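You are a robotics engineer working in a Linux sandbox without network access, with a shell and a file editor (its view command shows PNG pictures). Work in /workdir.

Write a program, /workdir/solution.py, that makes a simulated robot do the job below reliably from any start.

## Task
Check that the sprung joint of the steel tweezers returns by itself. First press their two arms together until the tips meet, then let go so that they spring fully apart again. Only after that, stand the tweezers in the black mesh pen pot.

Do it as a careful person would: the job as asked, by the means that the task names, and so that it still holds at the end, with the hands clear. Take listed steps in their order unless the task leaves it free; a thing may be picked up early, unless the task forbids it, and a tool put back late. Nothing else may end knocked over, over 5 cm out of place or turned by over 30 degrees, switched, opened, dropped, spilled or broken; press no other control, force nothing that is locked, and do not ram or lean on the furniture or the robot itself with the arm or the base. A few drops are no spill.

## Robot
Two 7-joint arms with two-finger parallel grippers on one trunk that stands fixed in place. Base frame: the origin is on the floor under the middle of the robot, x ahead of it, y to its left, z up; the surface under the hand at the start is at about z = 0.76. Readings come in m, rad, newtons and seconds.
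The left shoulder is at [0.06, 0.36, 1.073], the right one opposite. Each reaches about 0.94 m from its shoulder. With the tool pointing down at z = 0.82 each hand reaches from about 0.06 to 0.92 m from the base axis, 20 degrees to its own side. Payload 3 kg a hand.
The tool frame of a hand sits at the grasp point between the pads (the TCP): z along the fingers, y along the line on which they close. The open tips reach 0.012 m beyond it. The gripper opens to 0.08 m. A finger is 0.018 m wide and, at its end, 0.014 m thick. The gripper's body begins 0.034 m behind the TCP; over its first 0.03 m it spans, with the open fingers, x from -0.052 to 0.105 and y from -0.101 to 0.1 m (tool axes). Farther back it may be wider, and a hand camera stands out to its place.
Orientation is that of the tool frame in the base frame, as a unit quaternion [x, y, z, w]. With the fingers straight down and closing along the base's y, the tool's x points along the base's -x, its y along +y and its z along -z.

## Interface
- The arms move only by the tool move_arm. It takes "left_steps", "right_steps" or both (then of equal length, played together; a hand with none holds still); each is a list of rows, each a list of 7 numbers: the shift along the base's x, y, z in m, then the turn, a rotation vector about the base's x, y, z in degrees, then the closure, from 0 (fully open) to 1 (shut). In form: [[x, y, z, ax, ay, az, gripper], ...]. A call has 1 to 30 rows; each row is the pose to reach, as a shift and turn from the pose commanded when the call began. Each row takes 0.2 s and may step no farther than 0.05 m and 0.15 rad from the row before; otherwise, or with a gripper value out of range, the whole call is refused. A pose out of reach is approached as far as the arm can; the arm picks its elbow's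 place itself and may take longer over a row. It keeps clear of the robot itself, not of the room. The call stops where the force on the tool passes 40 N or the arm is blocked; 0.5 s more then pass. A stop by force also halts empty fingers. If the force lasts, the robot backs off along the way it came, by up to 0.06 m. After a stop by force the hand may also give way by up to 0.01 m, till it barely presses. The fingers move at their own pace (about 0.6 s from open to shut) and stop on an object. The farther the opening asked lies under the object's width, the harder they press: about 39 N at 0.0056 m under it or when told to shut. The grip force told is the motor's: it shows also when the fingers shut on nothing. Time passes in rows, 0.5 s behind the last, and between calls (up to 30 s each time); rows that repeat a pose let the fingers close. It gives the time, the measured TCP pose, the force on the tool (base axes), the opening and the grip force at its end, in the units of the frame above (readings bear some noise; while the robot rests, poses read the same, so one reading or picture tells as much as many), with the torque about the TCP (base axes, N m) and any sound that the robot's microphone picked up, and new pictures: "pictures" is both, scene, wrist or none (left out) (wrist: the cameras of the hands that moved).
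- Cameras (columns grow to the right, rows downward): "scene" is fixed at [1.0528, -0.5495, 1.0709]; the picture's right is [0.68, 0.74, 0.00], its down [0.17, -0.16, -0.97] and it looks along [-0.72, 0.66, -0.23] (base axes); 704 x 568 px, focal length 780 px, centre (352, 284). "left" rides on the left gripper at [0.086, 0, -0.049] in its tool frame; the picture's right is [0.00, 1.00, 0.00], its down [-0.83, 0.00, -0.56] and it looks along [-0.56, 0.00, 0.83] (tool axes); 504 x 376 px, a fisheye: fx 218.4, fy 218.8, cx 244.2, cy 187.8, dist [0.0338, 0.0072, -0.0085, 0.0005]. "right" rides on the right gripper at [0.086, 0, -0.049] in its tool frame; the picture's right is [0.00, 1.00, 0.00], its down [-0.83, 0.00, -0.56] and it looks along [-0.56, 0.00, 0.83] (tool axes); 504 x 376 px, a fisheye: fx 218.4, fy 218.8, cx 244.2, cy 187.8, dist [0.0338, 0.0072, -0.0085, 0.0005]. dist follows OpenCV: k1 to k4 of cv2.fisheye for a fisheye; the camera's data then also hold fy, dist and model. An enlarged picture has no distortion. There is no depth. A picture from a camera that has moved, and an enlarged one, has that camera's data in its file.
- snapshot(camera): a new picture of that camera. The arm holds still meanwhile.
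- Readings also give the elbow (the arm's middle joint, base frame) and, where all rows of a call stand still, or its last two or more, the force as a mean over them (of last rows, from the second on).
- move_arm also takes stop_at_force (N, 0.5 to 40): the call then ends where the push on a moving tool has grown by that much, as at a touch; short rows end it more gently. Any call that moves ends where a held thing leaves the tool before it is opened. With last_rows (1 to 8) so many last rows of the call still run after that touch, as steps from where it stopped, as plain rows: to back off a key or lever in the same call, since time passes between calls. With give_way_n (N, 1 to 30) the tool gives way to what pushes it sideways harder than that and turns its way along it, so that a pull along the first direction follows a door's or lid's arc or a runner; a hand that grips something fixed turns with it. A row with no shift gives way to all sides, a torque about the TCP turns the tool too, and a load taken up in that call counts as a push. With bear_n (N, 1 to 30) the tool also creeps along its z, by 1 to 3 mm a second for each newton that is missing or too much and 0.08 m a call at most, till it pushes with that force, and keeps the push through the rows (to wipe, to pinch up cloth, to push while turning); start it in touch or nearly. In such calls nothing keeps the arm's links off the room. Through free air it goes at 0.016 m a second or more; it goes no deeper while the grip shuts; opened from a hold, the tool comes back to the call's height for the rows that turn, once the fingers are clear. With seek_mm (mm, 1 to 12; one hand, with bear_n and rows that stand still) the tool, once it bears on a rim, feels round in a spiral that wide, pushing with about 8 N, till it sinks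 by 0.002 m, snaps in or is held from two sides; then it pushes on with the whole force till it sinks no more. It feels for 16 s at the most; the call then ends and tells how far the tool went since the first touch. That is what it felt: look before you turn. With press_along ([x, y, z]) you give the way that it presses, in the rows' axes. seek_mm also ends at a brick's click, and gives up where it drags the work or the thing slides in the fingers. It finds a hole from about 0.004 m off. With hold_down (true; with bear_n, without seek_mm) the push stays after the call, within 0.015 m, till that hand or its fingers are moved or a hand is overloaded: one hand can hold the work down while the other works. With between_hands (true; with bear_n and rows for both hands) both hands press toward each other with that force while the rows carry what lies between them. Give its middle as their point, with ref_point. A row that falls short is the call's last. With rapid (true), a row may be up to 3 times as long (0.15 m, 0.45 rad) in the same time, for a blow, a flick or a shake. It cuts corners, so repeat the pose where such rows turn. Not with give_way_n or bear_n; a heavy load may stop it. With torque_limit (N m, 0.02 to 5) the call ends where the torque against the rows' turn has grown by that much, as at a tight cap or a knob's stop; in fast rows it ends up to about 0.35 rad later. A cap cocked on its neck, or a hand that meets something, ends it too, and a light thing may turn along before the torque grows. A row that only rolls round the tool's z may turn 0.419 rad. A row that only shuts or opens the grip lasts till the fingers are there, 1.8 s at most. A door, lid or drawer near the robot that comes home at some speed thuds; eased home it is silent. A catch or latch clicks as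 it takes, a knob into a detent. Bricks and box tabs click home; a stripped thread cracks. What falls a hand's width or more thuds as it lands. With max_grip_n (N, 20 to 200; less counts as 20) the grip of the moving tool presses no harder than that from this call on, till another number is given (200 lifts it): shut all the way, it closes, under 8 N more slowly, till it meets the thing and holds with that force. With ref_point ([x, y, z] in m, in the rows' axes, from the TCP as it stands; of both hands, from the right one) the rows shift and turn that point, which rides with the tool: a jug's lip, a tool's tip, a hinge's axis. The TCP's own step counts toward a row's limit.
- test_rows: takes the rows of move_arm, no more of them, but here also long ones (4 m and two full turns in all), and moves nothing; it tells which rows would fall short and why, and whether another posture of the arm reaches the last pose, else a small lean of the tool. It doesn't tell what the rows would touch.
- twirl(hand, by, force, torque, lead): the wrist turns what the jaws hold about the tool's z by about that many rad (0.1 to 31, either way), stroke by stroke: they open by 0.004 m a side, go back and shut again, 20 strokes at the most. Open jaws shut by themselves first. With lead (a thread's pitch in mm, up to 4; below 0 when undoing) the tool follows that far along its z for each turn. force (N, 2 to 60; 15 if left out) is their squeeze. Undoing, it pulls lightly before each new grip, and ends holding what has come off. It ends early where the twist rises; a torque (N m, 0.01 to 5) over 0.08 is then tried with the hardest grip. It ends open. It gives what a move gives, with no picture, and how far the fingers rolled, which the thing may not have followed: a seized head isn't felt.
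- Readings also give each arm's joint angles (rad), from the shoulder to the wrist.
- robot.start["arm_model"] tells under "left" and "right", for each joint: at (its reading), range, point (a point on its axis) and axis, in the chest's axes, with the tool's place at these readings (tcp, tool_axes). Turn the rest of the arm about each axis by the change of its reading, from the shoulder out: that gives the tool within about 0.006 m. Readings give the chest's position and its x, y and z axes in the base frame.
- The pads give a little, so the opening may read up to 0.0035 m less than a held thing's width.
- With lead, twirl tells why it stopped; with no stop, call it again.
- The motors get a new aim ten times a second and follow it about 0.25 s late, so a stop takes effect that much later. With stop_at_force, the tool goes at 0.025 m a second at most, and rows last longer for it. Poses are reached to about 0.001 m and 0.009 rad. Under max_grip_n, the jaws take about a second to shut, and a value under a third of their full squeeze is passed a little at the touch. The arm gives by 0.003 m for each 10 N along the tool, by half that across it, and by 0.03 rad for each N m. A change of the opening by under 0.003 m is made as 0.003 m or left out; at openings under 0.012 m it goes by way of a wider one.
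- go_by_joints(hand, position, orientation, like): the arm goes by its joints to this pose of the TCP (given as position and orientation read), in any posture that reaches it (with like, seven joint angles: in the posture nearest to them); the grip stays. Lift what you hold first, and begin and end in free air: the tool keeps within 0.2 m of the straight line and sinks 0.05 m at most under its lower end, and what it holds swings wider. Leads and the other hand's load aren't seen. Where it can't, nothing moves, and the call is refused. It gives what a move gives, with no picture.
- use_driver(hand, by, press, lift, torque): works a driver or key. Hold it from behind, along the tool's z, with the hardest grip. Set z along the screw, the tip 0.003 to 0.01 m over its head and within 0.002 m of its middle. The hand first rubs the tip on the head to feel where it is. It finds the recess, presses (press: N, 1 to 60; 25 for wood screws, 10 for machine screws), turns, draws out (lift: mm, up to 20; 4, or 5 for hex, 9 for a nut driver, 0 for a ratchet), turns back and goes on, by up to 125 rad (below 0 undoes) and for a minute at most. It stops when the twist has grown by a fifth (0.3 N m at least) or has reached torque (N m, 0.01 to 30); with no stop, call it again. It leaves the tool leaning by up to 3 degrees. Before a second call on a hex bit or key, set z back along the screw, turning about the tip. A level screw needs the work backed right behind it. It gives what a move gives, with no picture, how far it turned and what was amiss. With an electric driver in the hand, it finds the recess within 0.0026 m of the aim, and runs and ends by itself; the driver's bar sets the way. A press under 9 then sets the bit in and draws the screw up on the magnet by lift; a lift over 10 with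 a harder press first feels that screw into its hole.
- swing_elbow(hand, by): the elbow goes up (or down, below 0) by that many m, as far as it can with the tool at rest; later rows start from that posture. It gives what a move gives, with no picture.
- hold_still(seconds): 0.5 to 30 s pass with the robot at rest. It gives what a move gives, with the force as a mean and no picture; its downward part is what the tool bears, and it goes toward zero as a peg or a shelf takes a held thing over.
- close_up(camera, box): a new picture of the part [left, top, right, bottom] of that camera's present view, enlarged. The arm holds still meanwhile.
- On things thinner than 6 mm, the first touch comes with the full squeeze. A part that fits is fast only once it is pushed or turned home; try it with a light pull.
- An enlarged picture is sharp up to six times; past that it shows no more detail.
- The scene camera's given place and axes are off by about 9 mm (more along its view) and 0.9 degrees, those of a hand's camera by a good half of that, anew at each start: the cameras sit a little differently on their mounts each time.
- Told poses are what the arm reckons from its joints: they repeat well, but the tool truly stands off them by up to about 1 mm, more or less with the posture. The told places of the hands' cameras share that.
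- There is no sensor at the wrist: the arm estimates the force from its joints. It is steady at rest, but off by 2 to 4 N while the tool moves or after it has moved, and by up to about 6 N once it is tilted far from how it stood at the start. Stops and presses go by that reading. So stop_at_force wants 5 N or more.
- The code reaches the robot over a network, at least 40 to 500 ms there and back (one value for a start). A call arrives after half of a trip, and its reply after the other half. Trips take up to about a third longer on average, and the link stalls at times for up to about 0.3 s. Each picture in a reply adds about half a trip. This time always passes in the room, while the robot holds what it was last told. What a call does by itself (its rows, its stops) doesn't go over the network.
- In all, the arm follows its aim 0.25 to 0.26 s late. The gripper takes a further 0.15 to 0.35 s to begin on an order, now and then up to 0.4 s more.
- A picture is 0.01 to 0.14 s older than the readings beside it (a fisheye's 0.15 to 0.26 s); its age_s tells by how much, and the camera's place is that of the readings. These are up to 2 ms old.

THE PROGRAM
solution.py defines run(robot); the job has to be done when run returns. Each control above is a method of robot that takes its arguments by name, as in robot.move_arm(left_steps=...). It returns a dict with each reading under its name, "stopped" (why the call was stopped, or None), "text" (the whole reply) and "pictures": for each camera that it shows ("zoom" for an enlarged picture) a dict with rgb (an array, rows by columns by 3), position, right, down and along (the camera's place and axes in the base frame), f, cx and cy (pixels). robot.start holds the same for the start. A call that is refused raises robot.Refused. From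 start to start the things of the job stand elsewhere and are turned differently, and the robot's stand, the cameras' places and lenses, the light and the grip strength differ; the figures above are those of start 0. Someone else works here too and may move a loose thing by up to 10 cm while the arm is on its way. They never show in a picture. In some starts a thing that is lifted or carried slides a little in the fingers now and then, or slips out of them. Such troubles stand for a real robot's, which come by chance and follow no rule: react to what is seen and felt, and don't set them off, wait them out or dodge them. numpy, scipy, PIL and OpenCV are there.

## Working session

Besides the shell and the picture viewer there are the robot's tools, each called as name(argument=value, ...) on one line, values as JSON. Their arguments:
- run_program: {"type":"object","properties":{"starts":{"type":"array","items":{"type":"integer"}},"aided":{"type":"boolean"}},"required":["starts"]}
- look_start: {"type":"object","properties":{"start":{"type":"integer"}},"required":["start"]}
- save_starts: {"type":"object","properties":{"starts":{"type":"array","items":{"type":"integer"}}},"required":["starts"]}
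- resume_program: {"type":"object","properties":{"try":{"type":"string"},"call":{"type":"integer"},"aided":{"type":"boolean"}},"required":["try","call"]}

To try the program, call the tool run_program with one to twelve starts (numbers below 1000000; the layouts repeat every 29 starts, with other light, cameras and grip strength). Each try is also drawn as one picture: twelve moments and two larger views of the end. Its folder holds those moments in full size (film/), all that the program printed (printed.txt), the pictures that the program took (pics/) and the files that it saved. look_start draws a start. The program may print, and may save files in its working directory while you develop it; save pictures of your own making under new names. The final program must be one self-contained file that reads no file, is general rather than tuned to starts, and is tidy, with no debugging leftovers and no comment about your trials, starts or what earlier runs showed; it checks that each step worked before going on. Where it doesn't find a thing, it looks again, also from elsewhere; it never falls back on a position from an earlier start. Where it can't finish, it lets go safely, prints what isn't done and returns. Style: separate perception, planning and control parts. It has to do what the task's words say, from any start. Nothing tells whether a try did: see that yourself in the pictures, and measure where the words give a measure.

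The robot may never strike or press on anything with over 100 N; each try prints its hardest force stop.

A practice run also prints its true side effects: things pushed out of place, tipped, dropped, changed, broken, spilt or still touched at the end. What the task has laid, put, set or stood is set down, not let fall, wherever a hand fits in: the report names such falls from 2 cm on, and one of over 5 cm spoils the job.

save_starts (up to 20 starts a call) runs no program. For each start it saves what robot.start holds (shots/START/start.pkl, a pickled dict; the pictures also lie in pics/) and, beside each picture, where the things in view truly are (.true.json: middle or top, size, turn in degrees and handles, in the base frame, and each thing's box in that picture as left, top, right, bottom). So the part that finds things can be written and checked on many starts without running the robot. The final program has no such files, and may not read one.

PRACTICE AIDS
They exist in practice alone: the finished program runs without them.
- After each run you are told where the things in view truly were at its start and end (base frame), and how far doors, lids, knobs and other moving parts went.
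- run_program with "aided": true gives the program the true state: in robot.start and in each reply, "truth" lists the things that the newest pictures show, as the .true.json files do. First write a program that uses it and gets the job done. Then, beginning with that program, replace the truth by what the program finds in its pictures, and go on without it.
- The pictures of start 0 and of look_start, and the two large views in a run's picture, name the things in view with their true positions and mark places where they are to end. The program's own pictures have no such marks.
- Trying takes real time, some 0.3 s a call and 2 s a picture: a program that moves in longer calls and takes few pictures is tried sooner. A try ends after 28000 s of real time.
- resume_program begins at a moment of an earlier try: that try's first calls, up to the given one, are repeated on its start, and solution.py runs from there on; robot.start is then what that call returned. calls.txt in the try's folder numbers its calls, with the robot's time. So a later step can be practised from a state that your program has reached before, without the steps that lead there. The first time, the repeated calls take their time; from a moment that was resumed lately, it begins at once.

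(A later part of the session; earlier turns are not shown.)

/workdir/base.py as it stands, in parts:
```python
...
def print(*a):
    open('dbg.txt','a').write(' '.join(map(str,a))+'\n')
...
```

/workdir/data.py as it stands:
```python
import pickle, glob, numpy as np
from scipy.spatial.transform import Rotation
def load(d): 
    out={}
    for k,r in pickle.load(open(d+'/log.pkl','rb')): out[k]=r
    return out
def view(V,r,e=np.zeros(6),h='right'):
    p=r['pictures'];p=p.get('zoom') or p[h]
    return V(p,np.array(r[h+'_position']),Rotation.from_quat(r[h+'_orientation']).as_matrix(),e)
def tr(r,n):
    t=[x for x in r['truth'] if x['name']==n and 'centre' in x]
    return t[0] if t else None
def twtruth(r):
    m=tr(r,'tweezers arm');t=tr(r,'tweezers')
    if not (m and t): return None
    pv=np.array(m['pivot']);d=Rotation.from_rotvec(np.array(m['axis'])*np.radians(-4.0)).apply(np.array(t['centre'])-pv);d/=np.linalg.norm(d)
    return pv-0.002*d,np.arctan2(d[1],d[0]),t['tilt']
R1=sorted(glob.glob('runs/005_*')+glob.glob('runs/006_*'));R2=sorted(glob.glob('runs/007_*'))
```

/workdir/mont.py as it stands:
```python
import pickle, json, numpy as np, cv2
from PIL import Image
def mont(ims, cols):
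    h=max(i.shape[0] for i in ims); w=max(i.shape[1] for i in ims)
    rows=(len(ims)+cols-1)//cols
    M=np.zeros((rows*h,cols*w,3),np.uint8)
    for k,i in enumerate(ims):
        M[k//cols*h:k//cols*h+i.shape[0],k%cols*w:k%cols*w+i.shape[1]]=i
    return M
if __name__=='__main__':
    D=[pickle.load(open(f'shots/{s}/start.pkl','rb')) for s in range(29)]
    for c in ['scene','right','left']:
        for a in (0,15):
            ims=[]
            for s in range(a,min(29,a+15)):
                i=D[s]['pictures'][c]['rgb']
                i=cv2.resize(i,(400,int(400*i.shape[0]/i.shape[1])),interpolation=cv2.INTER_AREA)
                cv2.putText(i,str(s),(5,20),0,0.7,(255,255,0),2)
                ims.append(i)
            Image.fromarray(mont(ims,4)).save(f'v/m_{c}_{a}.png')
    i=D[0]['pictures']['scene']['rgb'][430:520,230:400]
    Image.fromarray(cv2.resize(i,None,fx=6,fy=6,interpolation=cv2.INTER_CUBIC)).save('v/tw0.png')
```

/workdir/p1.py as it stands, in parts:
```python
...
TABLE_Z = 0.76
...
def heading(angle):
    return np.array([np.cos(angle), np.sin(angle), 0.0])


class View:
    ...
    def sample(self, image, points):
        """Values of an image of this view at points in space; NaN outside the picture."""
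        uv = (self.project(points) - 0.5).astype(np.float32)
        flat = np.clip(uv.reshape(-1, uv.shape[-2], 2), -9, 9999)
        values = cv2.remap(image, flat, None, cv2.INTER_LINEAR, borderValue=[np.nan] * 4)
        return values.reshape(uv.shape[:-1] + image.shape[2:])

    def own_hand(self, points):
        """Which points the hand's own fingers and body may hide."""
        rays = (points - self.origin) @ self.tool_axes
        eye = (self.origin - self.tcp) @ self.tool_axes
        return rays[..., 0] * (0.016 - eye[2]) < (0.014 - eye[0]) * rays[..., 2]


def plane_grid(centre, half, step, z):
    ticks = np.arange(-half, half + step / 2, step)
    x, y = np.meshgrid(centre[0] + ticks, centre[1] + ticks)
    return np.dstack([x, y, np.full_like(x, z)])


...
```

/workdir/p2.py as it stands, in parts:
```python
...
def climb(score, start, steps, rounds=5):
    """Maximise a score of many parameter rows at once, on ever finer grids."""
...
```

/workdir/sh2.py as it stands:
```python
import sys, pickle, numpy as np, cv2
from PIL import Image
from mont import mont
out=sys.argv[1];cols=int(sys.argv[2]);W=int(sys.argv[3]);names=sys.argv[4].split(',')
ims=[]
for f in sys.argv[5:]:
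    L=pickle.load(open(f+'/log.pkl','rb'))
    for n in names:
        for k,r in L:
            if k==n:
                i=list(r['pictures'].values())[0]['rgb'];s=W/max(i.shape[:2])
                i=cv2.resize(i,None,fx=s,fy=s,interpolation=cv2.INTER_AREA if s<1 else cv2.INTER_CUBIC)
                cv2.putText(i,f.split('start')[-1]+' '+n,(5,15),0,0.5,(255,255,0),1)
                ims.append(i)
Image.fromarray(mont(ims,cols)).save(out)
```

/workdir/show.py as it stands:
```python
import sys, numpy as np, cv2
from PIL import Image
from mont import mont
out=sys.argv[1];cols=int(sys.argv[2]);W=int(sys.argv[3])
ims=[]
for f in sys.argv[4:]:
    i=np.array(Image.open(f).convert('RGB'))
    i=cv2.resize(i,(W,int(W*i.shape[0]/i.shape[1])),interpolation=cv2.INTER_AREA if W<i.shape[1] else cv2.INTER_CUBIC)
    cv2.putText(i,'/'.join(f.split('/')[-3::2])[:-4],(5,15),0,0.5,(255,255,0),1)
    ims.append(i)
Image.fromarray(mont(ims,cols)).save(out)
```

```bash
cd /workdir && ls shots/0 shots/0/pics && cat shots/0/pics/*right*.true.json | head -80; python3 -c "
import pickle
s=pickle.load(open('shots/0/start.pkl','rb'))
print(s.keys())
for k,p in s['pictures'].items(): print(k,{a:b for a,b in p.items() if a!='rgb'})
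"; cat t3.py; nproc; python3 sh2.py v/a.png 4 400 potview,hover,mouth,end runs/006_start2 runs/006_start6 runs/006_start9
```

```text
shots/0:
pics
start.pkl

shots/0/pics:
000_left.json
000_left.png
000_left.true.json
000_right.json
000_right.png
000_right.true.json
000_scene.json
000_scene.png
000_scene.true.json
{"time_s": 0.0, "things": [{"name": "tweezers arm", "centre": [0.591, -0.166, 0.767], "moves": "turns", "axis": [0.0, 0.0, 1.0], "pivot": [0.581, -0.216, 0.767], "now": -0.0, "shut_open": [0.0, 4.0], "box": [325, 134, 391, 151]}, {"name": "tweezers", "centre": [0.584, -0.156, 0.767], "size": [0.011, 0.124, 0.008], "yaw": 0.0, "tilt": 0, "foot_top_z": [0.763, 0.771], "box": [326, 132, 394, 146]}, {"name": "pen pot", "top": [0.399, 0.235, 0.764], "size": [0.055, 0.055], "yaw": 29.0}, {"name": "plywood disc", "centre": [0.55, -0.35, 0.763], "size": [0.09, 0.09, 0.006], "yaw": -50.0, "tilt": 0, "foot_top_z": [0.76, 0.766], "box": [200, 78, 269, 142]}, {"name": "plywood disc", "centre": [0.68, -0.35, 0.763], "size": [0.09, 0.09, 0.006], "yaw": -90.0, "tilt": 0, "foot_top_z": [0.76, 0.766], "box": [210, 164, 264, 211]}, {"name": "hard rubber glue board", "centre": [0.59, -0.16, 0.761], "size": [0.2, 0.2, 0.003], "yaw": -88.0, "tilt": 0, "foot_top_z": [0.76, 0.763], "box": [287, 63, 431, 195]}, {"name": "bulb tester switch", "centre": [0.794, -0.34, 0.785], "moves": "turns", "axis": [0.0, 1.0, 0.0], "pivot": [0.795, -0.34, 0.783], "now": -11.0, "shut_open": [-11.0, 11.0], "box": [238, 238, 248, 253]}, {"name": "glue gun switch", "centre": [0.765, 0.008, 0.788], "moves": "slides", "axis": [0.99, -0.14, 0.0], "now": -0.0, "shut_open": [0.0, 0.006]}, {"name": "plastic grass tuft", "centre": [0.677, -0.017, 0.769], "size": [0.049, 0.025, 0.022], "yaw": -102.0, "tilt": 15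, "foot_top_z": [0.752, 0.785], "box": [400, 185, 421, 197]}, {"name": "glue gun trigger", "centre": [0.806, 0.029, 0.776], "moves": "turns", "axis": [-0.01, -0.03, 1.0], "pivot": [0.828, 0.029, 0.777], "now": -0.0, "shut_open": [0.0, 20.0], "box": [399, 231, 411, 245]}, {"name": "pen pot", "centre": [0.399, 0.235, 0.809], "size": [0.08, 0.08, 0.098], "yaw": 29.0, "tilt": 0, "foot_top_z": [0.76, 0.858]}, {"name": "glue gun cord", "centre": [0.829, 0.028, 0.774], "corners": [[1.021, -0.13, 0.854], [0.866, 0.225, 0.762], [0.634, 0.047, 0.762], [0.85, -0.136, 0.764]], "top_z": 0.885, "box": [323, 164, 447, 328]}, {"name": "glue gun", "centre": [0.796, 0.02, 0.776], "size": [0.125, 0.155, 0.031], "yaw": -90.0, "tilt": 2, "foot_top_z": [0.758, 0.794], "box": [373, 207, 418, 260]}, {"name": "glue stick in the gun", "centre": [0.824, -0.045, 0.774], "moves": "slides", "axis": [0.36, 0.93, 0.03], "now": -0.0, "shut_open": [0.0, 0.045], "box": [361, 238, 379, 248]}, {"name": "wide craft stick", "centre": [0.614, 0.513, 0.761], "size": [0.15, 0.018, 0.002], "yaw": -23.0, "tilt": 0, "foot_top_z": [0.76, 0.762]}, {"name": "bulb tester cord", "centre": [0.948, -0.362, 0.808], "corners": [[1.02, -0.32, 0.847], [1.02, -0.32, 0.855], [0.868, -0.399, 0.769], [0.898, -0.43, 0.764]], "top_z": 0.885, "box": [204, 259, 255, 333]}]}dict_keys(['stopped', 'text', 't', 'left_position', 'left_orientation', 'left_wrist_force', 'left_ft_torque', 'left_gripper_width', 'left_grip_force', 'left_joint angles', 'left_elbow', 'right_position', 'right_orientation', 'right_wrist_force', 'right_ft_torque', 'right_gripper_width', 'right_grip_force', 'right_joint angles', 'right_elbow', 'chest position', 'chest axes', 'pictures', 'arm_model'])
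scene {'position': array([ 1.0528, -0.5495,  1.0709]), 'right': array([0.6771, 0.7359, 0.    ]), 'down': array([ 0.1686, -0.1551, -0.9734]), 'along': array([-0.7163,  0.6591, -0.2291]), 'f': 780.3, 'cx': 352.0, 'cy': 284.0, 'age_s': 0.079}
right {'position': array([ 0.4705, -0.3396,  1.0568]), 'right': array([ 1.2e-03,  1.0e+00, -1.0e-04]), 'down': array([ 0.8277, -0.0009,  0.5611]), 'along': array([ 5.611e-01, -8.000e-04, -8.277e-01]), 'f': 218.4, 'cx': 244.2, 'cy': 187.8, 'fy': 218.8, 'dist': array([ 0.0338,  0.0072, -0.0085,  0.0005]), 'model': 'fisheye', 'age_s': 0.165}
left {'position': array([0.5649, 0.1992, 1.0781]), 'right': array([4.e-04, 1.e+00, 1.e-03]), 'down': array([ 0.827 , -0.0009,  0.5623]), 'along': array([ 5.623e-01,  7.000e-04, -8.270e-01]), 'f': 218.4, 'cx': 244.2, 'cy': 187.8, 'fy': 218.8, 'dist': array([ 0.0338,  0.0072, -0.0085,  0.0005]), 'model': 'fisheye', 'age_s': 0.184}
from p2 import *; from data import *; import time,sys
E=pickle.load(open('cal.pkl','rb'))
cases=[(d,k) for d in R1[:8] for k in ('top180z','topz')]+[(d,k%i) for d in R2 for i in range(1,6) for k in ('sz%d','tz%d')]
res={}
for d,k in cases:
    L=load(d)
    if k not in L: continue
    r=L[k];v=view(View,r,E[d]);T=twtruth(r);t=time.time()
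    f=find_tweezers(v,v.origin,0.2 if k[0]=='s' or '180' in k else 0.06)
    other=max([g.score for g in find_tweezers.fits if np.linalg.norm(g.point(.06)-f.point(.06))>0.02]+[0])
    rev=max([g.score for g in find_tweezers.fits if np.cos(g.azimuth-f.azimuth)<0]+[0])
    if T is None: print(d[5:],k,'none',round(f.score,2));continue
    e=f.heel-T[0];da=np.degrees((f.azimuth-T[1]+np.pi)%(2*np.pi)-np.pi)
    print('%s %s kind %d/%d sc %.2f oth %.2f rev %.2f err %.1f %.1f %.1f'%(d[14:],k,f.kind,round(np.cos(np.radians(T[2]))),f.score,other,rev,e@heading(T[1])*1e3,e@heading(T[1]+np.pi/2)*1e3,da),'%.1fs'%(time.time()-t) if k=='sz1' else '')
2
```

View /workdir/v/a.png

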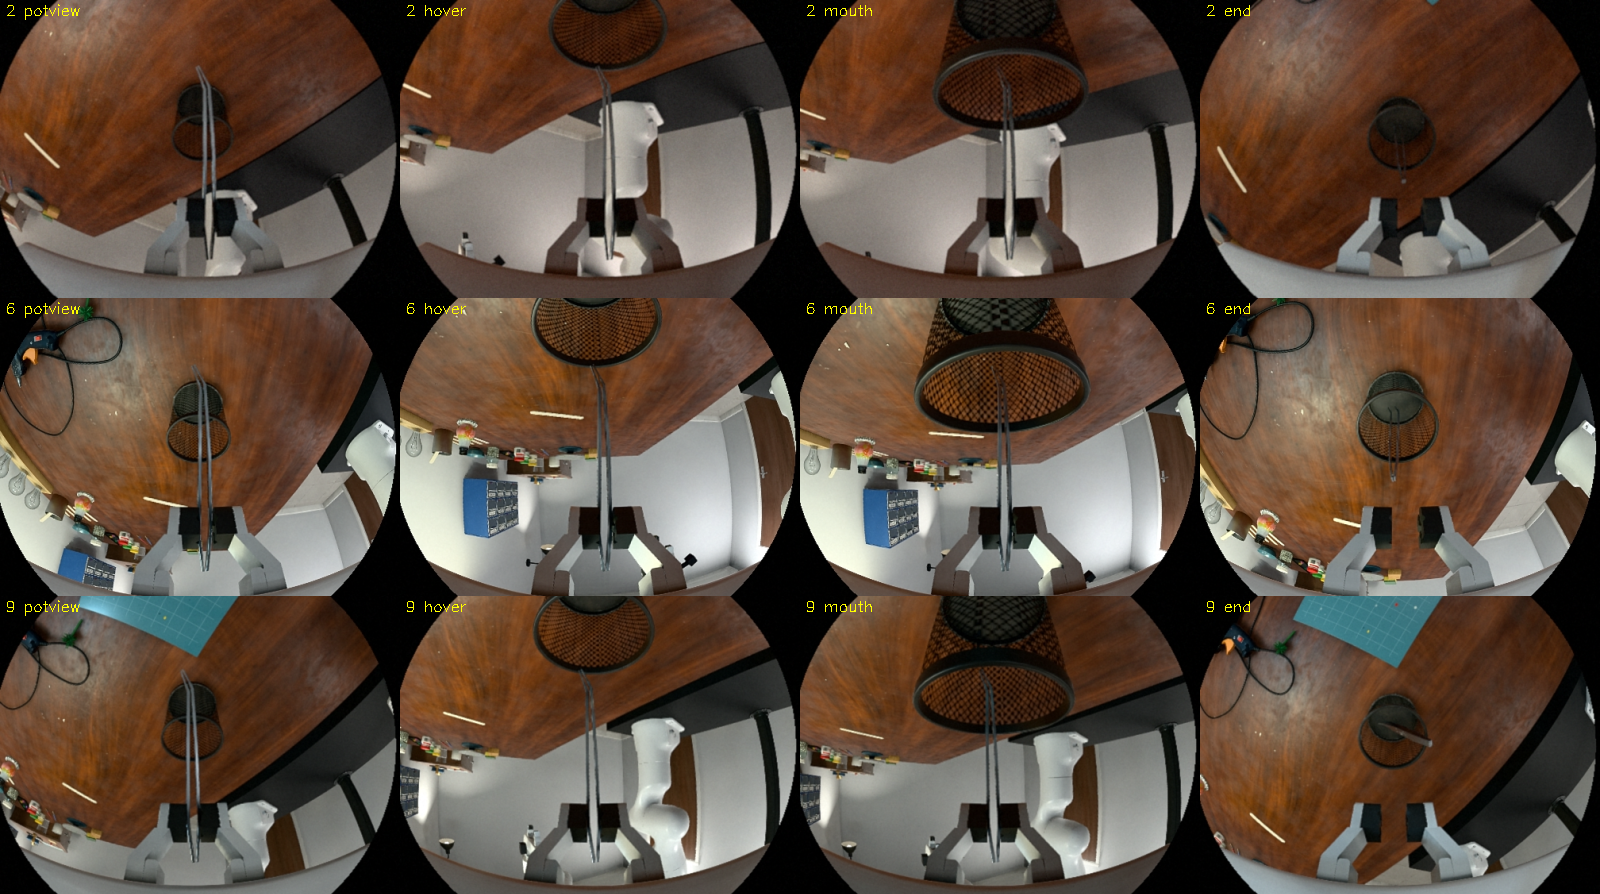

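```bash
cd /workdir && python3 sh2.py v/a.png 4 400 top180,top,high,endz runs/006_start3 runs/006_start6 runs/006_start11 && python3 show.py v/b.png 4 400 shots/{3,6,11,17}/pics/000_scene.png shots/{3,6,11,17}/pics/000_left.png shots/{3,6,11,17}/pics/000_right.png; python3 -c "
import json
for i in range(29):
    t=json.load(open(f'shots/{i}/pics/000_scene.true.json'))['things']
    p=[x for x in t if x['name']=='pen pot' and 'centre' in x][0]
    import pickle
    s=pickle.load(open(f'shots/{i}/start.pkl','rb'))
    print(i,p['centre'][:2],p.get('box'),s['left_position'],s['right_position'])
"
```

```text
0 [0.399, 0.235] [420, 258, 486, 345] [0.6516, 0.1993, 1.03] [0.5564, -0.3402, 1.0074]
1 [0.326, 0.056] [325, 353, 416, 485] [0.504, 0.1521, 0.999] [0.5531, -0.354, 1.0229]
2 [0.383, 0.157] [291, 349, 386, 492] [0.5249, 0.2142, 1.057] [0.5228, -0.3345, 1.0536]
3 [0.443, 0.044] [177, 331, 256, 442] [0.4825, 0.1764, 1.018] [0.51, -0.3333, 1.0672]
4 [0.334, 0.21] [319, 353, 404, 480] [0.5952, 0.1197, 1.0642] [0.4049, -0.3581, 1.0516]
5 [0.475, 0.075] [242, 345, 338, 488] [0.6073, 0.173, 1.0773] [0.4632, -0.3438, 0.9812]
6 [0.572, 0.258] [458, 376, 576, 545] [0.4611, 0.2484, 1.0307] [0.5205, -0.1707, 1.0823]
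7 [0.422, 0.309] [463, 254, 536, 350] [0.4936, 0.2243, 1.0771] [0.5861, -0.177, 1.0586]
8 [0.358, 0.336] [294, 180, 355, 265] [0.5827, 0.2282, 1.0052] [0.4945, -0.2297, 1.0766]
9 [0.5, 0.059] [354, 287, 432, 399] [0.6685, 0.1758, 1.0119] [0.4785, -0.265, 1.0567]
10 [0.397, 0.043] [376, 271, 454, 386] [0.5455, 0.1559, 0.9801] [0.498, -0.2505, 1.0529]
11 [0.314, 0.034] [425, 307, 509, 428] [0.5336, 0.0971, 1.0407] [0.4975, -0.3236, 1.059]
12 [0.384, 0.284] [543, 360, 643, 492] [0.5214, 0.1758, 1.0492] [0.5168, -0.2346, 1.0278]
13 [0.481, 0.179] [162, 346, 273, 504] [0.5468, 0.1203, 1.0646] [0.4683, -0.406, 1.0791]
14 [0.318, -0.005] [355, 270, 428, 373] [0.4798, 0.0741, 0.9955] [0.5348, -0.3442, 1.0477]
15 [0.34, 0.153] [397, 346, 501, 496] [0.5513, 0.1993, 1.0693] [0.5624, -0.2358, 1.0498]
16 [0.287, 0.081] [401, 231, 467, 323] [0.5377, 0.1593, 1.0509] [0.4751, -0.3475, 1.0151]
17 [0.276, 0.044] [386, 342, 460, 453] [0.5477, 0.103, 1.0839] [0.4327, -0.3237, 0.9841]
18 [0.412, 0.257] [394, 354, 486, 488] [0.6139, 0.1655, 0.9949] [0.4931, -0.2766, 1.0381]
19 [0.419, 0.072] [218, 349, 320, 499] [0.5068, 0.1368, 1.0218] [0.5269, -0.3092, 1.0806]
20 [0.364, 0.007] [372, 258, 449, 369] [0.5904, 0.1954, 1.0308] [0.5505, -0.2584, 1.0466]
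21 [0.415, 0.066] [301, 326, 366, 421] [0.5827, 0.1448, 1.0182] [0.512, -0.219, 0.9882]
22 [0.226, 0.138] [460, 305, 540, 415] [0.5488, 0.1483, 1.08] [0.4843, -0.2839, 1.0805]
23 [0.379, 0.075] [167, 310, 241, 408] [0.4961, 0.1449, 1.0129] [0.5161, -0.3413, 0.9833]
24 [0.318, 0.035] [341, 337, 430, 467] [0.5374, 0.1236, 0.9814] [0.6364, -0.2783, 0.9898]
25 [0.352, 0.069] [401, 261, 477, 366] [0.5417, 0.1216, 1.0155] [0.52, -0.3272, 1.0769]
26 [0.298, -0.077] [401, 266, 476, 372] [0.5228, 0.1129, 1.0106] [0.5127, -0.3773, 1.011]
27 [0.502, 0.275] [469, 223, 533, 307] [0.6151, 0.1367, 1.044] [0.4397, -0.2795, 1.0835]
28 [0.529, 0.224] [283, 283, 348, 379] [0.6263, 0.2542, 1.0298] [0.5315, -0.2314, 0.9828]
```

View /workdir/v/a.png

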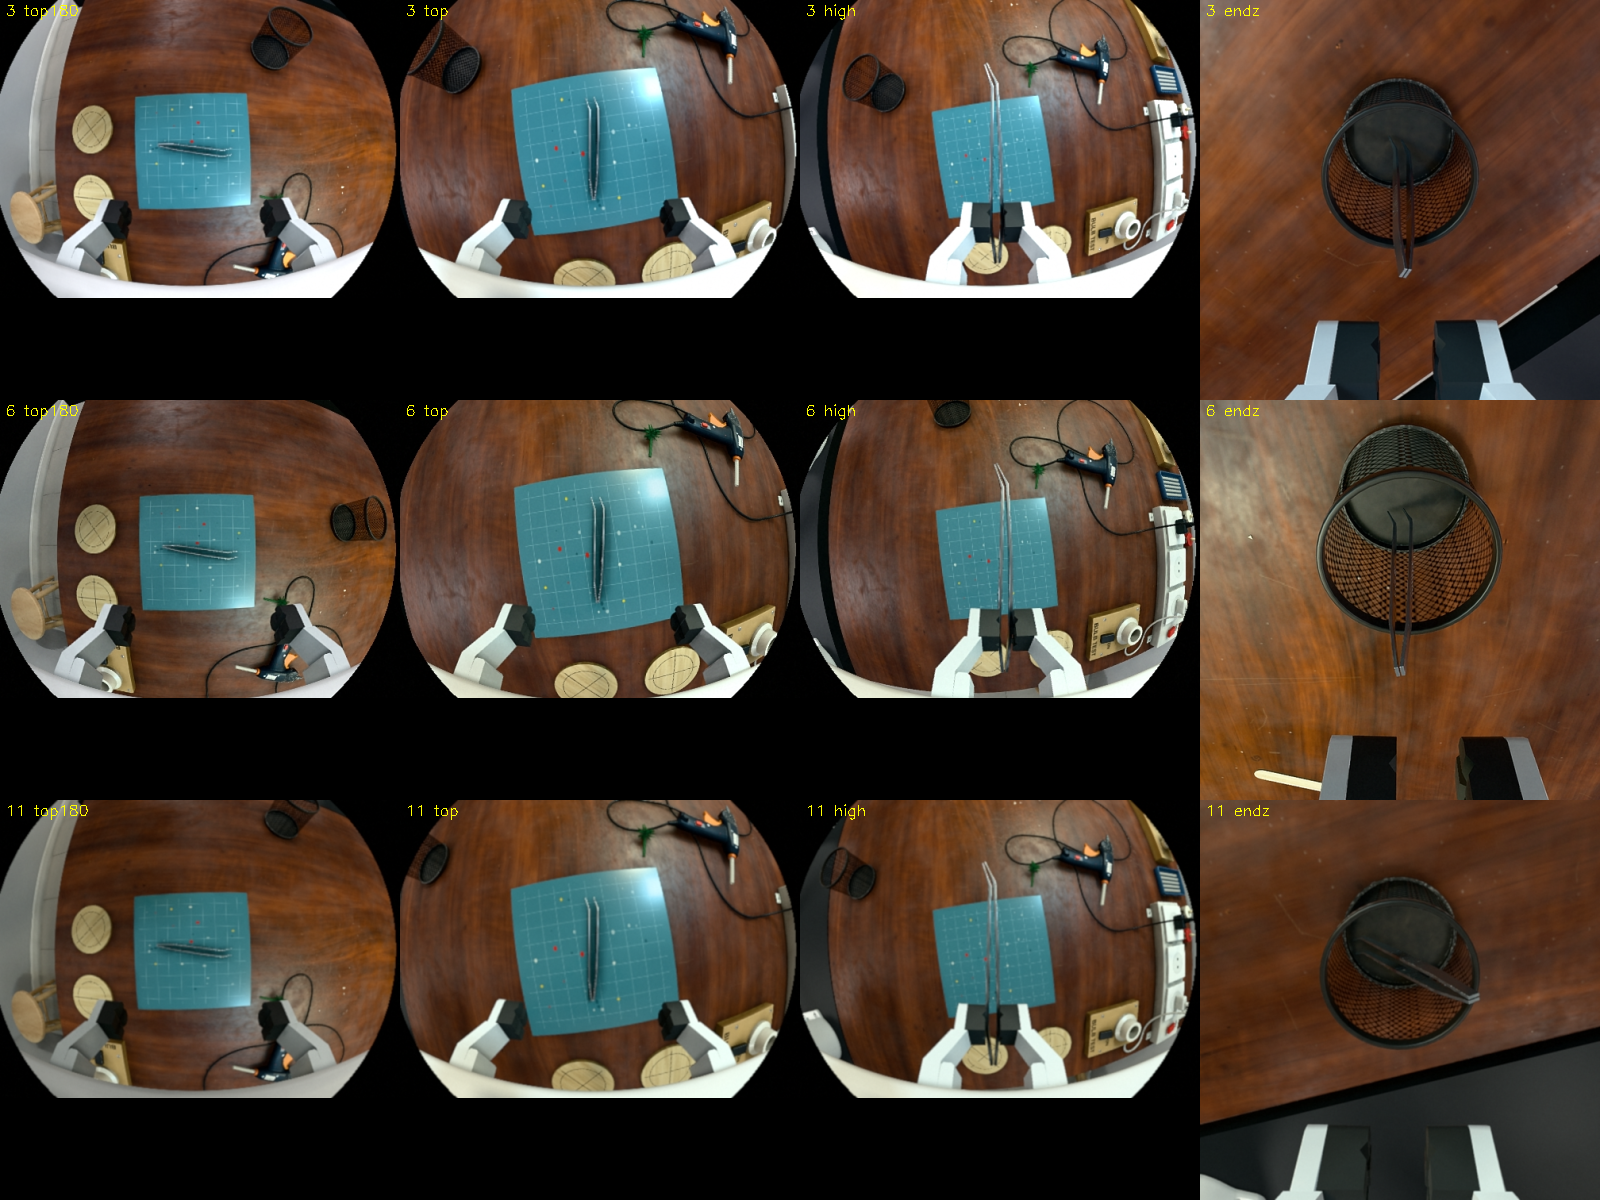

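View /workdir/v/b.png

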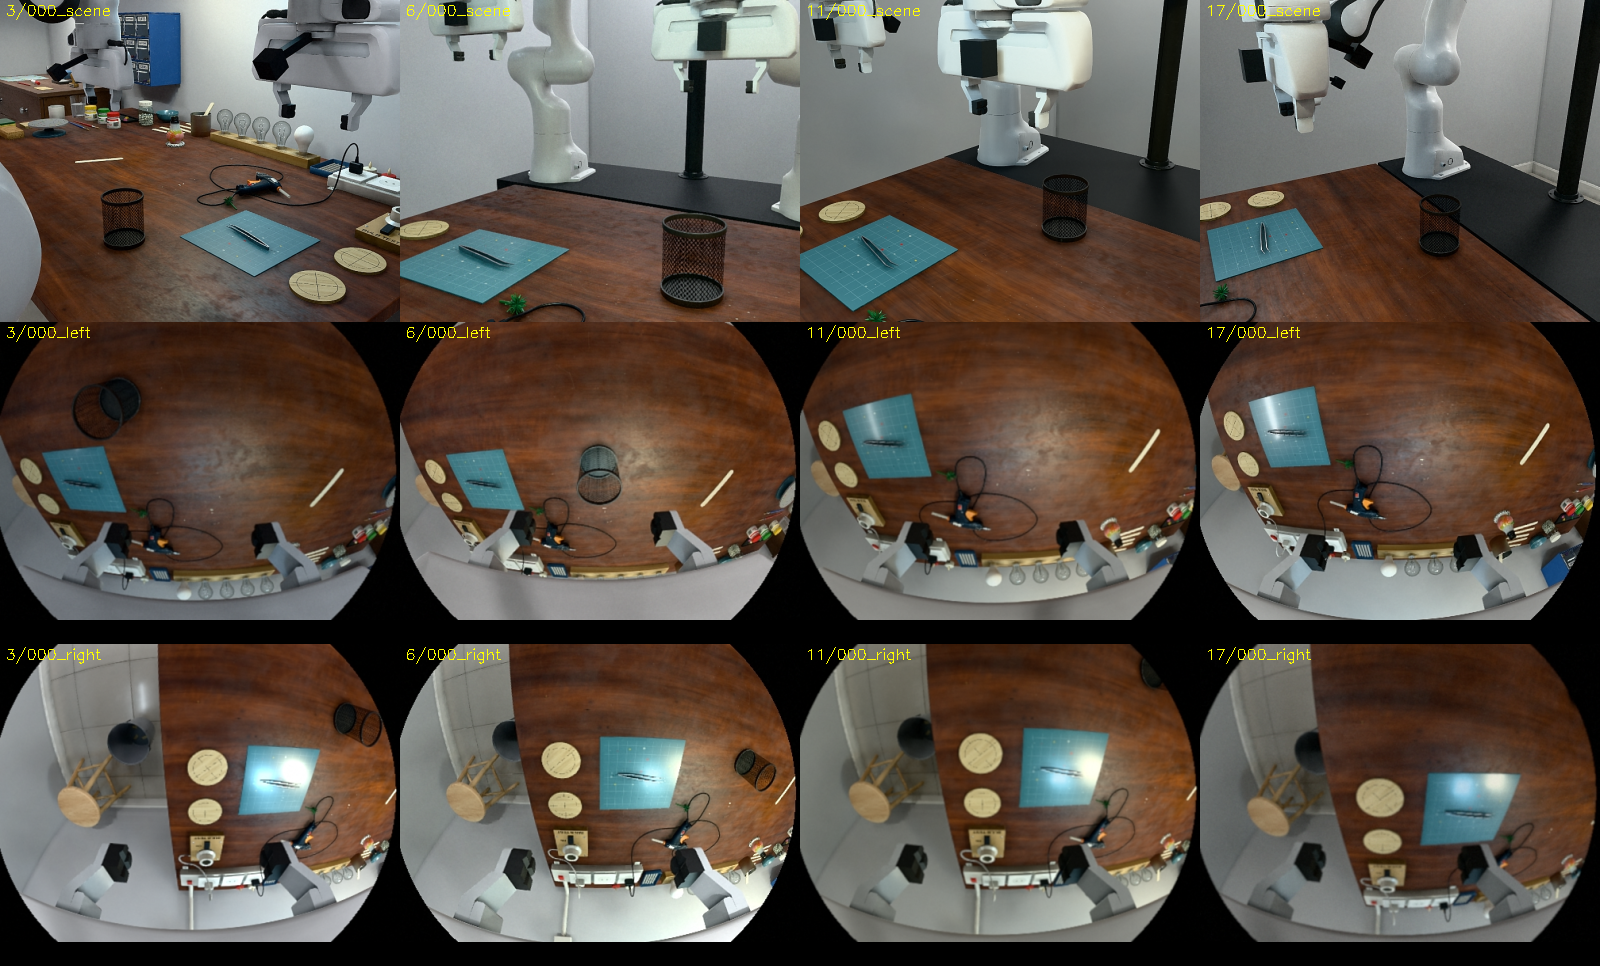

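```bash
cd /workdir && python3 sh2.py v/a.png 6 300 endz runs/005_* runs/006_* && python3 sh2.py v/b.png 9 420 gripz,hoverz,shut runs/006_start{2,3,4,5,6,7}
```

```text
(no output)
```

View /workdir/v/a.png

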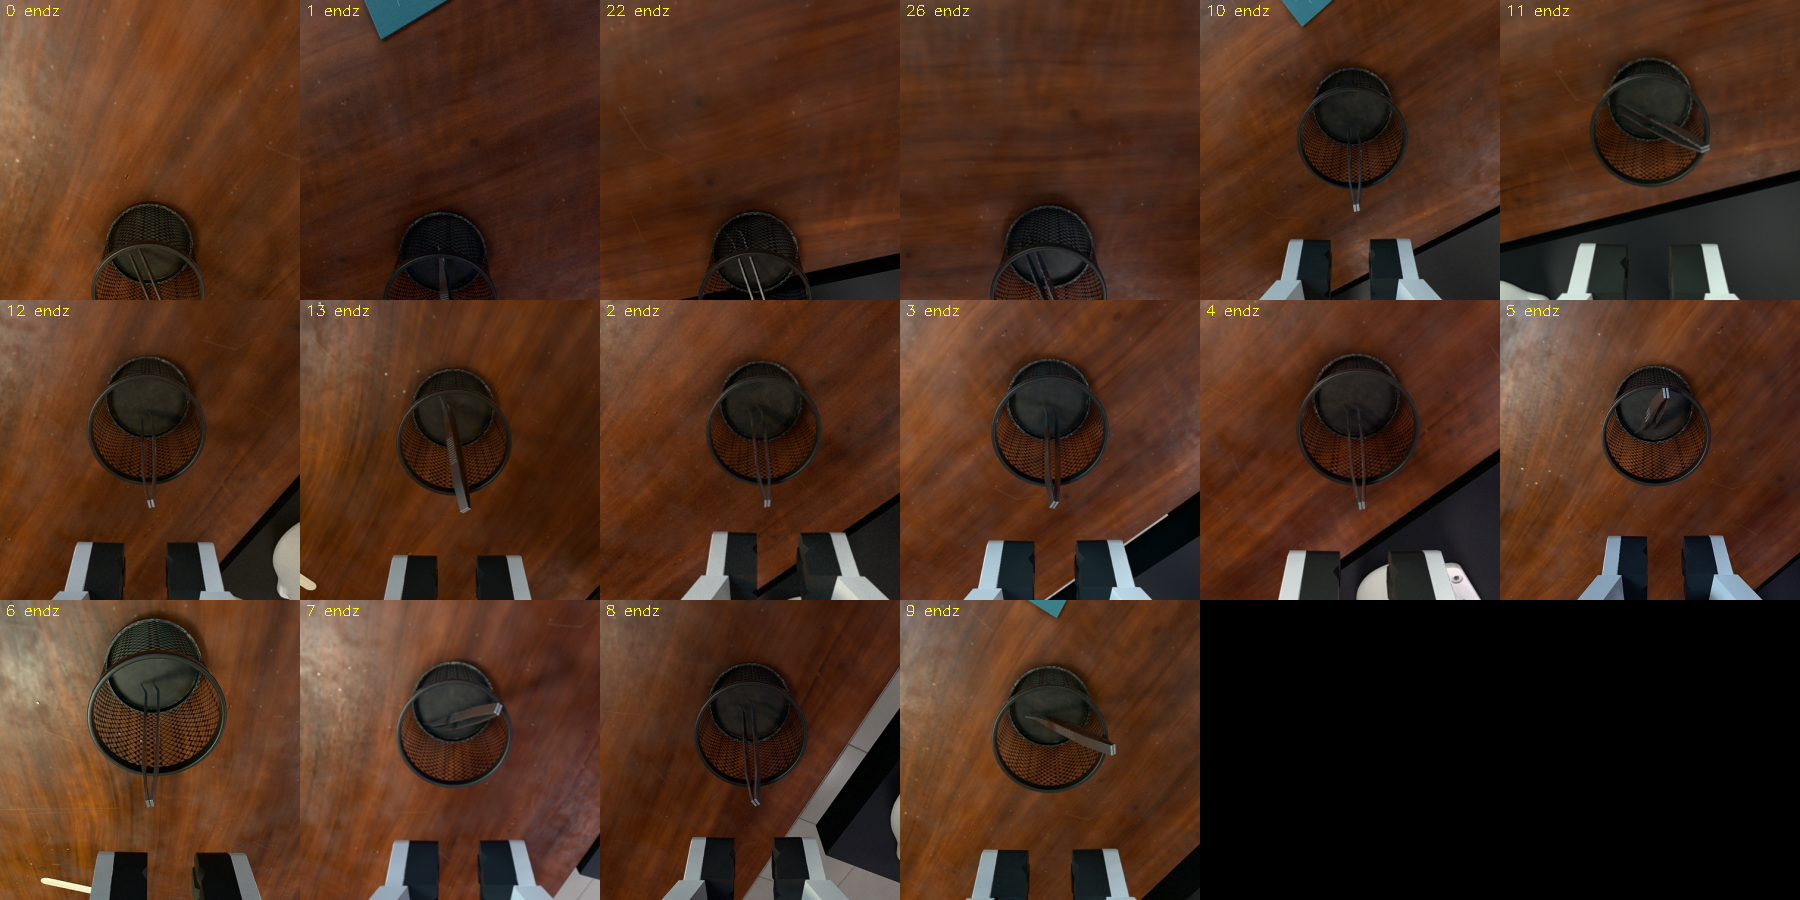

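View /workdir/v/b.png

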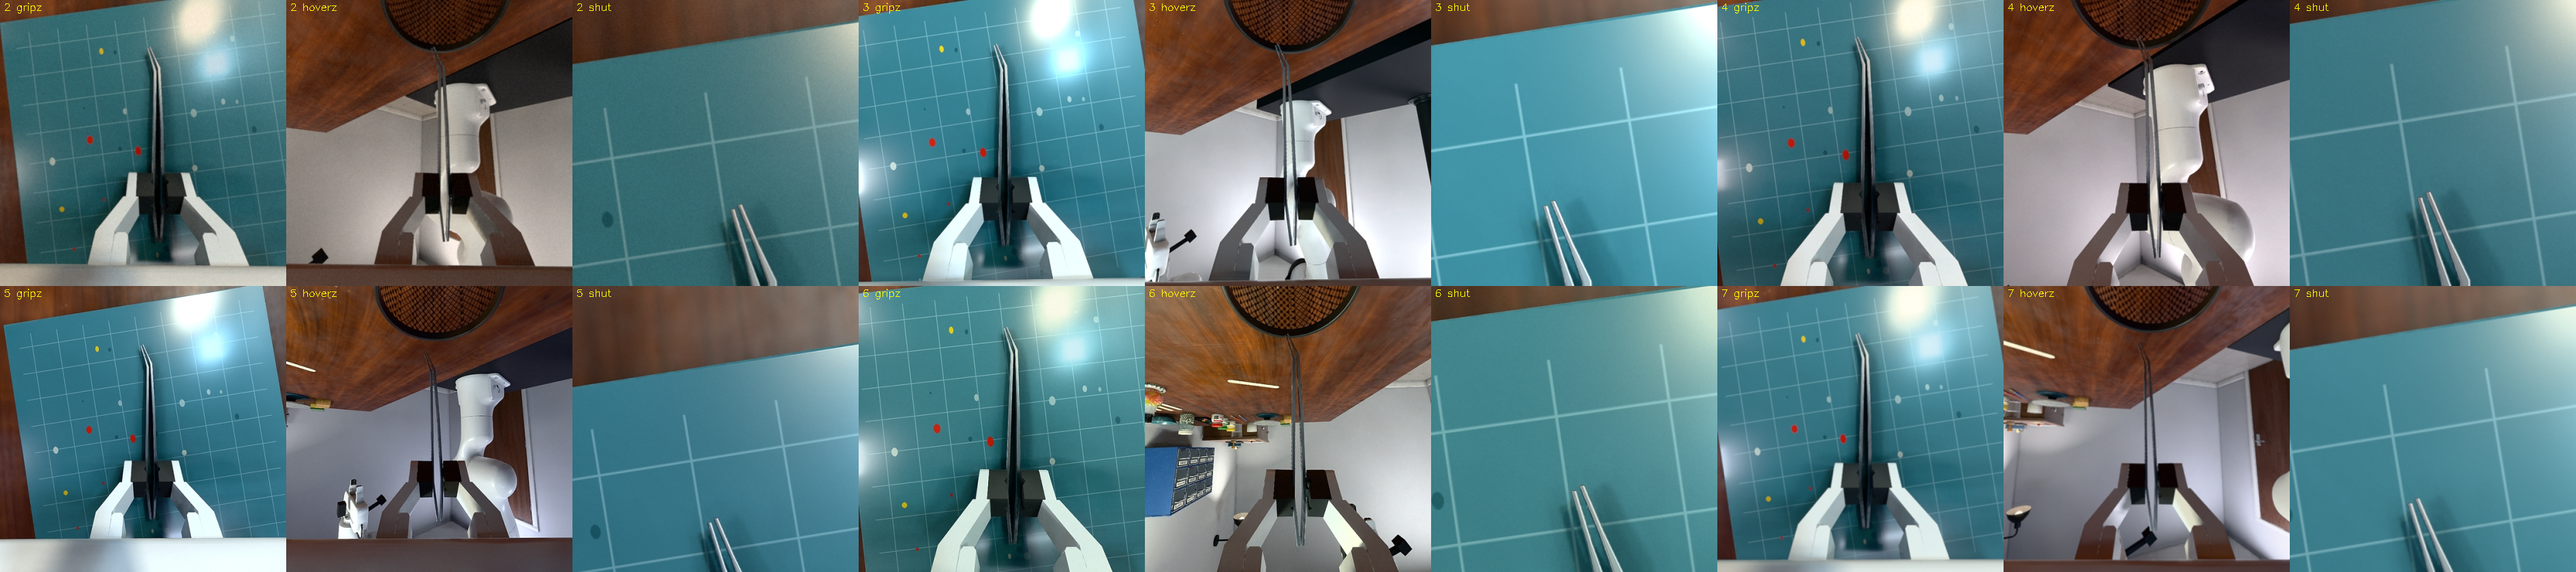

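```bash
cd /workdir && cat > p3.py <<'EOF'
from p2 import *

POT_RADIUS = 0.04
RIM_Z = TABLE_Z + 0.096
POT_FLOOR_Z = TABLE_Z + 0.004

@dataclass
class Pot:
    centre: np.ndarray
    score: float


def blackness_image(view):
    """High where the picture is dark and colourless, as the pot is."""
    return -np.log(2 * view.rgb.max(2) - view.rgb.min(2) + 20)


def pot_evidence(view, image, centres, count=36, parts=False):
    """For pots at these places, how well the picture shows a black rim and a black foot: up to 1."""
    around = np.array([heading(a) for a in np.arange(count) * 2 * np.pi / count])

    def ring(radius, z):
        points = np.c_[centres[:, :2], np.full(len(centres), z)][:, None] + radius * around
        return np.where(view.own_hand(points), np.nan, view.sample(image, points))

    rim = ring(POT_RADIUS - 0.001, RIM_Z) - np.maximum(ring(POT_RADIUS - 0.007, RIM_Z), ring(POT_RADIUS + 0.005, RIM_Z))
    foot = ring(POT_RADIUS - 0.005, POT_FLOOR_Z) - ring(POT_RADIUS + 0.005, POT_FLOOR_Z)
    scores = [np.nan_to_num(np.tanh(step / 0.3)).mean(1) for step in (rim, foot)]
    if parts: return scores
    return (scores[0] + scores[1]) / 2


def fit_pot(view, image, guess, reach=0.004):
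    centre, score = climb(lambda x: pot_evidence(view, image, x, 72), guess[:2], [reach / 2] * 2)
    return Pot(np.r_[centre, TABLE_Z], score)


def find_pot(view, centre, half_size):
    image = blackness_image(view)
    places = plane_grid(centre, half_size, 0.004, TABLE_Z).reshape(-1, 3)
    scores = np.concatenate([pot_evidence(view, image, part, 24) for part in np.array_split(places, len(places) // 8000 + 1)])
    fits = [fit_pot(view, image, places[i]) for i in np.argsort(-scores)[:8]]
    best = max(fits, key=lambda pot: pot.score)
    find_pot.other = scores[np.linalg.norm(places - best.centre, axis=1) > 0.1].max(initial=0)
    return best
EOF
cat > t4.py <<'EOF'
from p3 import *; from data import *; import time,sys
E=pickle.load(open('cal.pkl','rb'))
for d in R1:
    L=load(d);P=np.array(tr(L['start'],'pen pot')['centre']);s=d[14:]
    for k in sys.argv[1].split(','):
        if k not in L: continue
        v=view(View,L[k],E[d]);t=time.time()
        f=find_pot(v,np.array([0.45,0.05]),0.36);e=(f.centre-P)[:2]*1000
        a,b=pot_evidence(v,blackness_image(v),f.centre[None],72,True)
        s+=' | %s %.2f(%.2f %.2f) o%.2f e%.0f,%.0f'%(k,f.score,a[0],b[0],find_pot.other,*e)
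    print(s,'%.1fs'%(time.time()-t))
EOF
python3 t4.py top180,high,potview,hover,end
```

```text
0 | top180 0.43(0.00 0.85) o0.14 e-5,4 | high 0.27(0.00 0.54) o0.23 e-4,-2 | potview 0.68(0.64 0.73) o0.28 e1,-2 | hover 0.41(0.65 0.17) o0.22 e-1,1 | end 0.62(0.41 0.83) o0.16 e1,-1 0.5s
1 | top180 0.41(-0.06 0.87) o0.21 e-1,-1 | high 0.60(0.73 0.46) o0.23 e8,-5 | potview 0.62(0.60 0.64) o0.23 e3,-2 | hover 0.36(0.57 0.15) o0.30 e-0,1 | end 0.75(0.61 0.89) o0.19 e2,-1 0.5s
22 | top180 0.25(0.00 0.51) o0.17 e3,6 | high 0.29(0.00 0.57) o0.25 e-64,121 | potview 0.29(-0.00 0.57) o0.19 e-68,280 | hover 0.25(-0.09 0.59) o0.22 e-72,274 | end 0.22(0.00 0.45) o0.23 e-66,272 0.3s
26 | top180 0.29(0.00 0.58) o0.15 e-3,3 | high 0.55(0.68 0.42) o0.21 e1,-1 | potview 0.59(0.58 0.60) o0.31 e1,1 | hover 0.39(0.54 0.24) o0.25 e-0,0 | end 0.70(0.63 0.76) o0.20 e1,0 0.4s
10 | top180 0.80(0.77 0.83) o0.18 e2,0 | high 0.73(0.74 0.72) o0.32 e3,-2 | potview 0.71(0.61 0.82) o0.23 e2,1 | hover 0.55(0.80 0.30) o0.31 e1,0 | end 0.68(0.40 0.97) o0.23 e-0,0 0.3s
11 | top180 0.42(0.31 0.53) o0.19 e2,-4 | high 0.47(0.45 0.49) o0.23 e2,-5 | potview 0.50(0.30 0.70) o0.22 e0,1 | hover 0.34(-0.01 0.69) o0.22 e-159,372 | end 0.67(0.50 0.83) o0.20 e3,-0 0.3s
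12 | top180 0.37(-0.11 0.85) o0.19 e-8,13 | high 0.40(-0.03 0.82) o0.28 e-7,11 | potview 0.69(0.61 0.76) o0.19 e1,-1 | hover 0.31(0.63 0.00) o0.19 e-0,0 | end 0.66(0.38 0.94) o0.14 e-1,1 0.3s
13 | top180 0.40(0.37 0.42) o0.18 e2,-5 | high 0.32(0.00 0.65) o0.21 e-5,-2 | potview 0.75(0.66 0.84) o0.30 e0,-1 | hover 0.51(0.74 0.27) o0.30 e0,1 | end 0.64(0.36 0.91) o0.19 e-0,1 0.3s
2 | top180 0.66(0.79 0.53) o0.19 e1,16 | high 0.67(0.74 0.59) o0.33 e22,-5 | potview 0.63(0.48 0.79) o0.20 e-10,-17 | hover 0.44(0.64 0.24) o0.32 e-11,-15 | end 0.65(0.45 0.85) o0.15 e-9,-16 0.3s
3 | top180 0.73(0.92 0.54) o0.22 e1,-0 | high 0.75(0.75 0.74) o0.24 e1,0 | potview 0.75(0.67 0.82) o0.24 e3,1 | hover 0.49(0.71 0.27) o0.26 e0,2 | end 0.72(0.52 0.92) o0.19 e3,0 0.3s
4 | top180 0.39(0.00 0.79) o0.18 e-4,0 | high 0.30(0.00 0.60) o0.24 e-4,-4 | potview 0.64(0.50 0.77) o0.24 e0,-0 | hover 0.34(0.53 0.15) o0.33 e-2,3 | end 0.73(0.51 0.96) o0.13 e1,-2 0.3s
5 | top180 0.82(0.89 0.75) o0.15 e-2,4 | high 0.77(0.86 0.68) o0.27 e-1,1 | potview 0.75(0.65 0.85) o0.19 e2,-2 | hover 0.48(0.72 0.24) o0.26 e-1,1 | end 0.72(0.45 0.99) o0.20 e0,-1 0.3s
6 | top180 0.69(0.88 0.50) o0.18 e3,1 | high 0.39(0.00 0.77) o0.21 e1,8 | potview 0.79(0.77 0.82) o0.23 e0,-1 | hover 0.44(0.69 0.19) o0.18 e0,0 | end 0.75(0.60 0.90) o0.21 e0,-2 0.3s
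7 | top180 0.40(-0.10 0.91) o0.21 e-2,-1 | high 0.44(0.00 0.89) o0.25 e-2,4 | potview 0.72(0.64 0.80) o0.19 e1,-1 | hover 0.33(0.66 0.00) o0.13 e-1,1 | end 0.73(0.53 0.92) o0.18 e1,-3 0.4s
8 | top180 0.45(0.00 0.89) o0.16 e-14,16 | high 0.27(0.00 0.54) o0.23 e-5,-1 | potview 0.70(0.62 0.77) o0.24 e1,-0 | hover 0.48(0.69 0.27) o0.24 e1,1 | end 0.64(0.33 0.96) o0.21 e-1,-1 0.3s
9 | top180 0.71(0.81 0.62) o0.18 e-1,-1 | high 0.79(0.70 0.88) o0.22 e1,-3 | potview 0.77(0.71 0.83) o0.24 e1,0 | hover 0.55(0.75 0.35) o0.25 e-0,3 | end 0.68(0.44 0.93) o0.26 e3,-1 0.3s
```

```bash
cd /workdir && python3 -c "
from data import *
for d in R1:
    L=load(d);print(d,[ (k,tr(r,'pen pot')['centre'][:2]) for k,r in L.items() if k in ('start','top180','top','high','potview','end') and tr(r,'pen pot')] if 'start2' in d else '')
" | grep start2; python3 sh2.py v/a.png 4 450 potview,hover,mouth,end runs/005_start22 runs/006_start11 runs/005_start26
```

```text
runs/005_start22 [('start', [0.226, 0.138]), ('top', [0.226, 0.138]), ('potview', [0.226, 0.138]), ('end', [0.226, 0.138])]
runs/005_start26 [('start', [0.298, -0.077]), ('top180', [0.298, -0.077]), ('top', [0.298, -0.077]), ('high', [0.298, -0.077]), ('potview', [0.298, -0.077]), ('end', [0.298, -0.077])]
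runs/006_start2 [('start', [0.383, 0.157]), ('top180', [0.383, 0.157]), ('top', [0.383, 0.157]), ('high', [0.383, 0.157]), ('potview', [0.383, 0.157]), ('end', [0.383, 0.158])]
```

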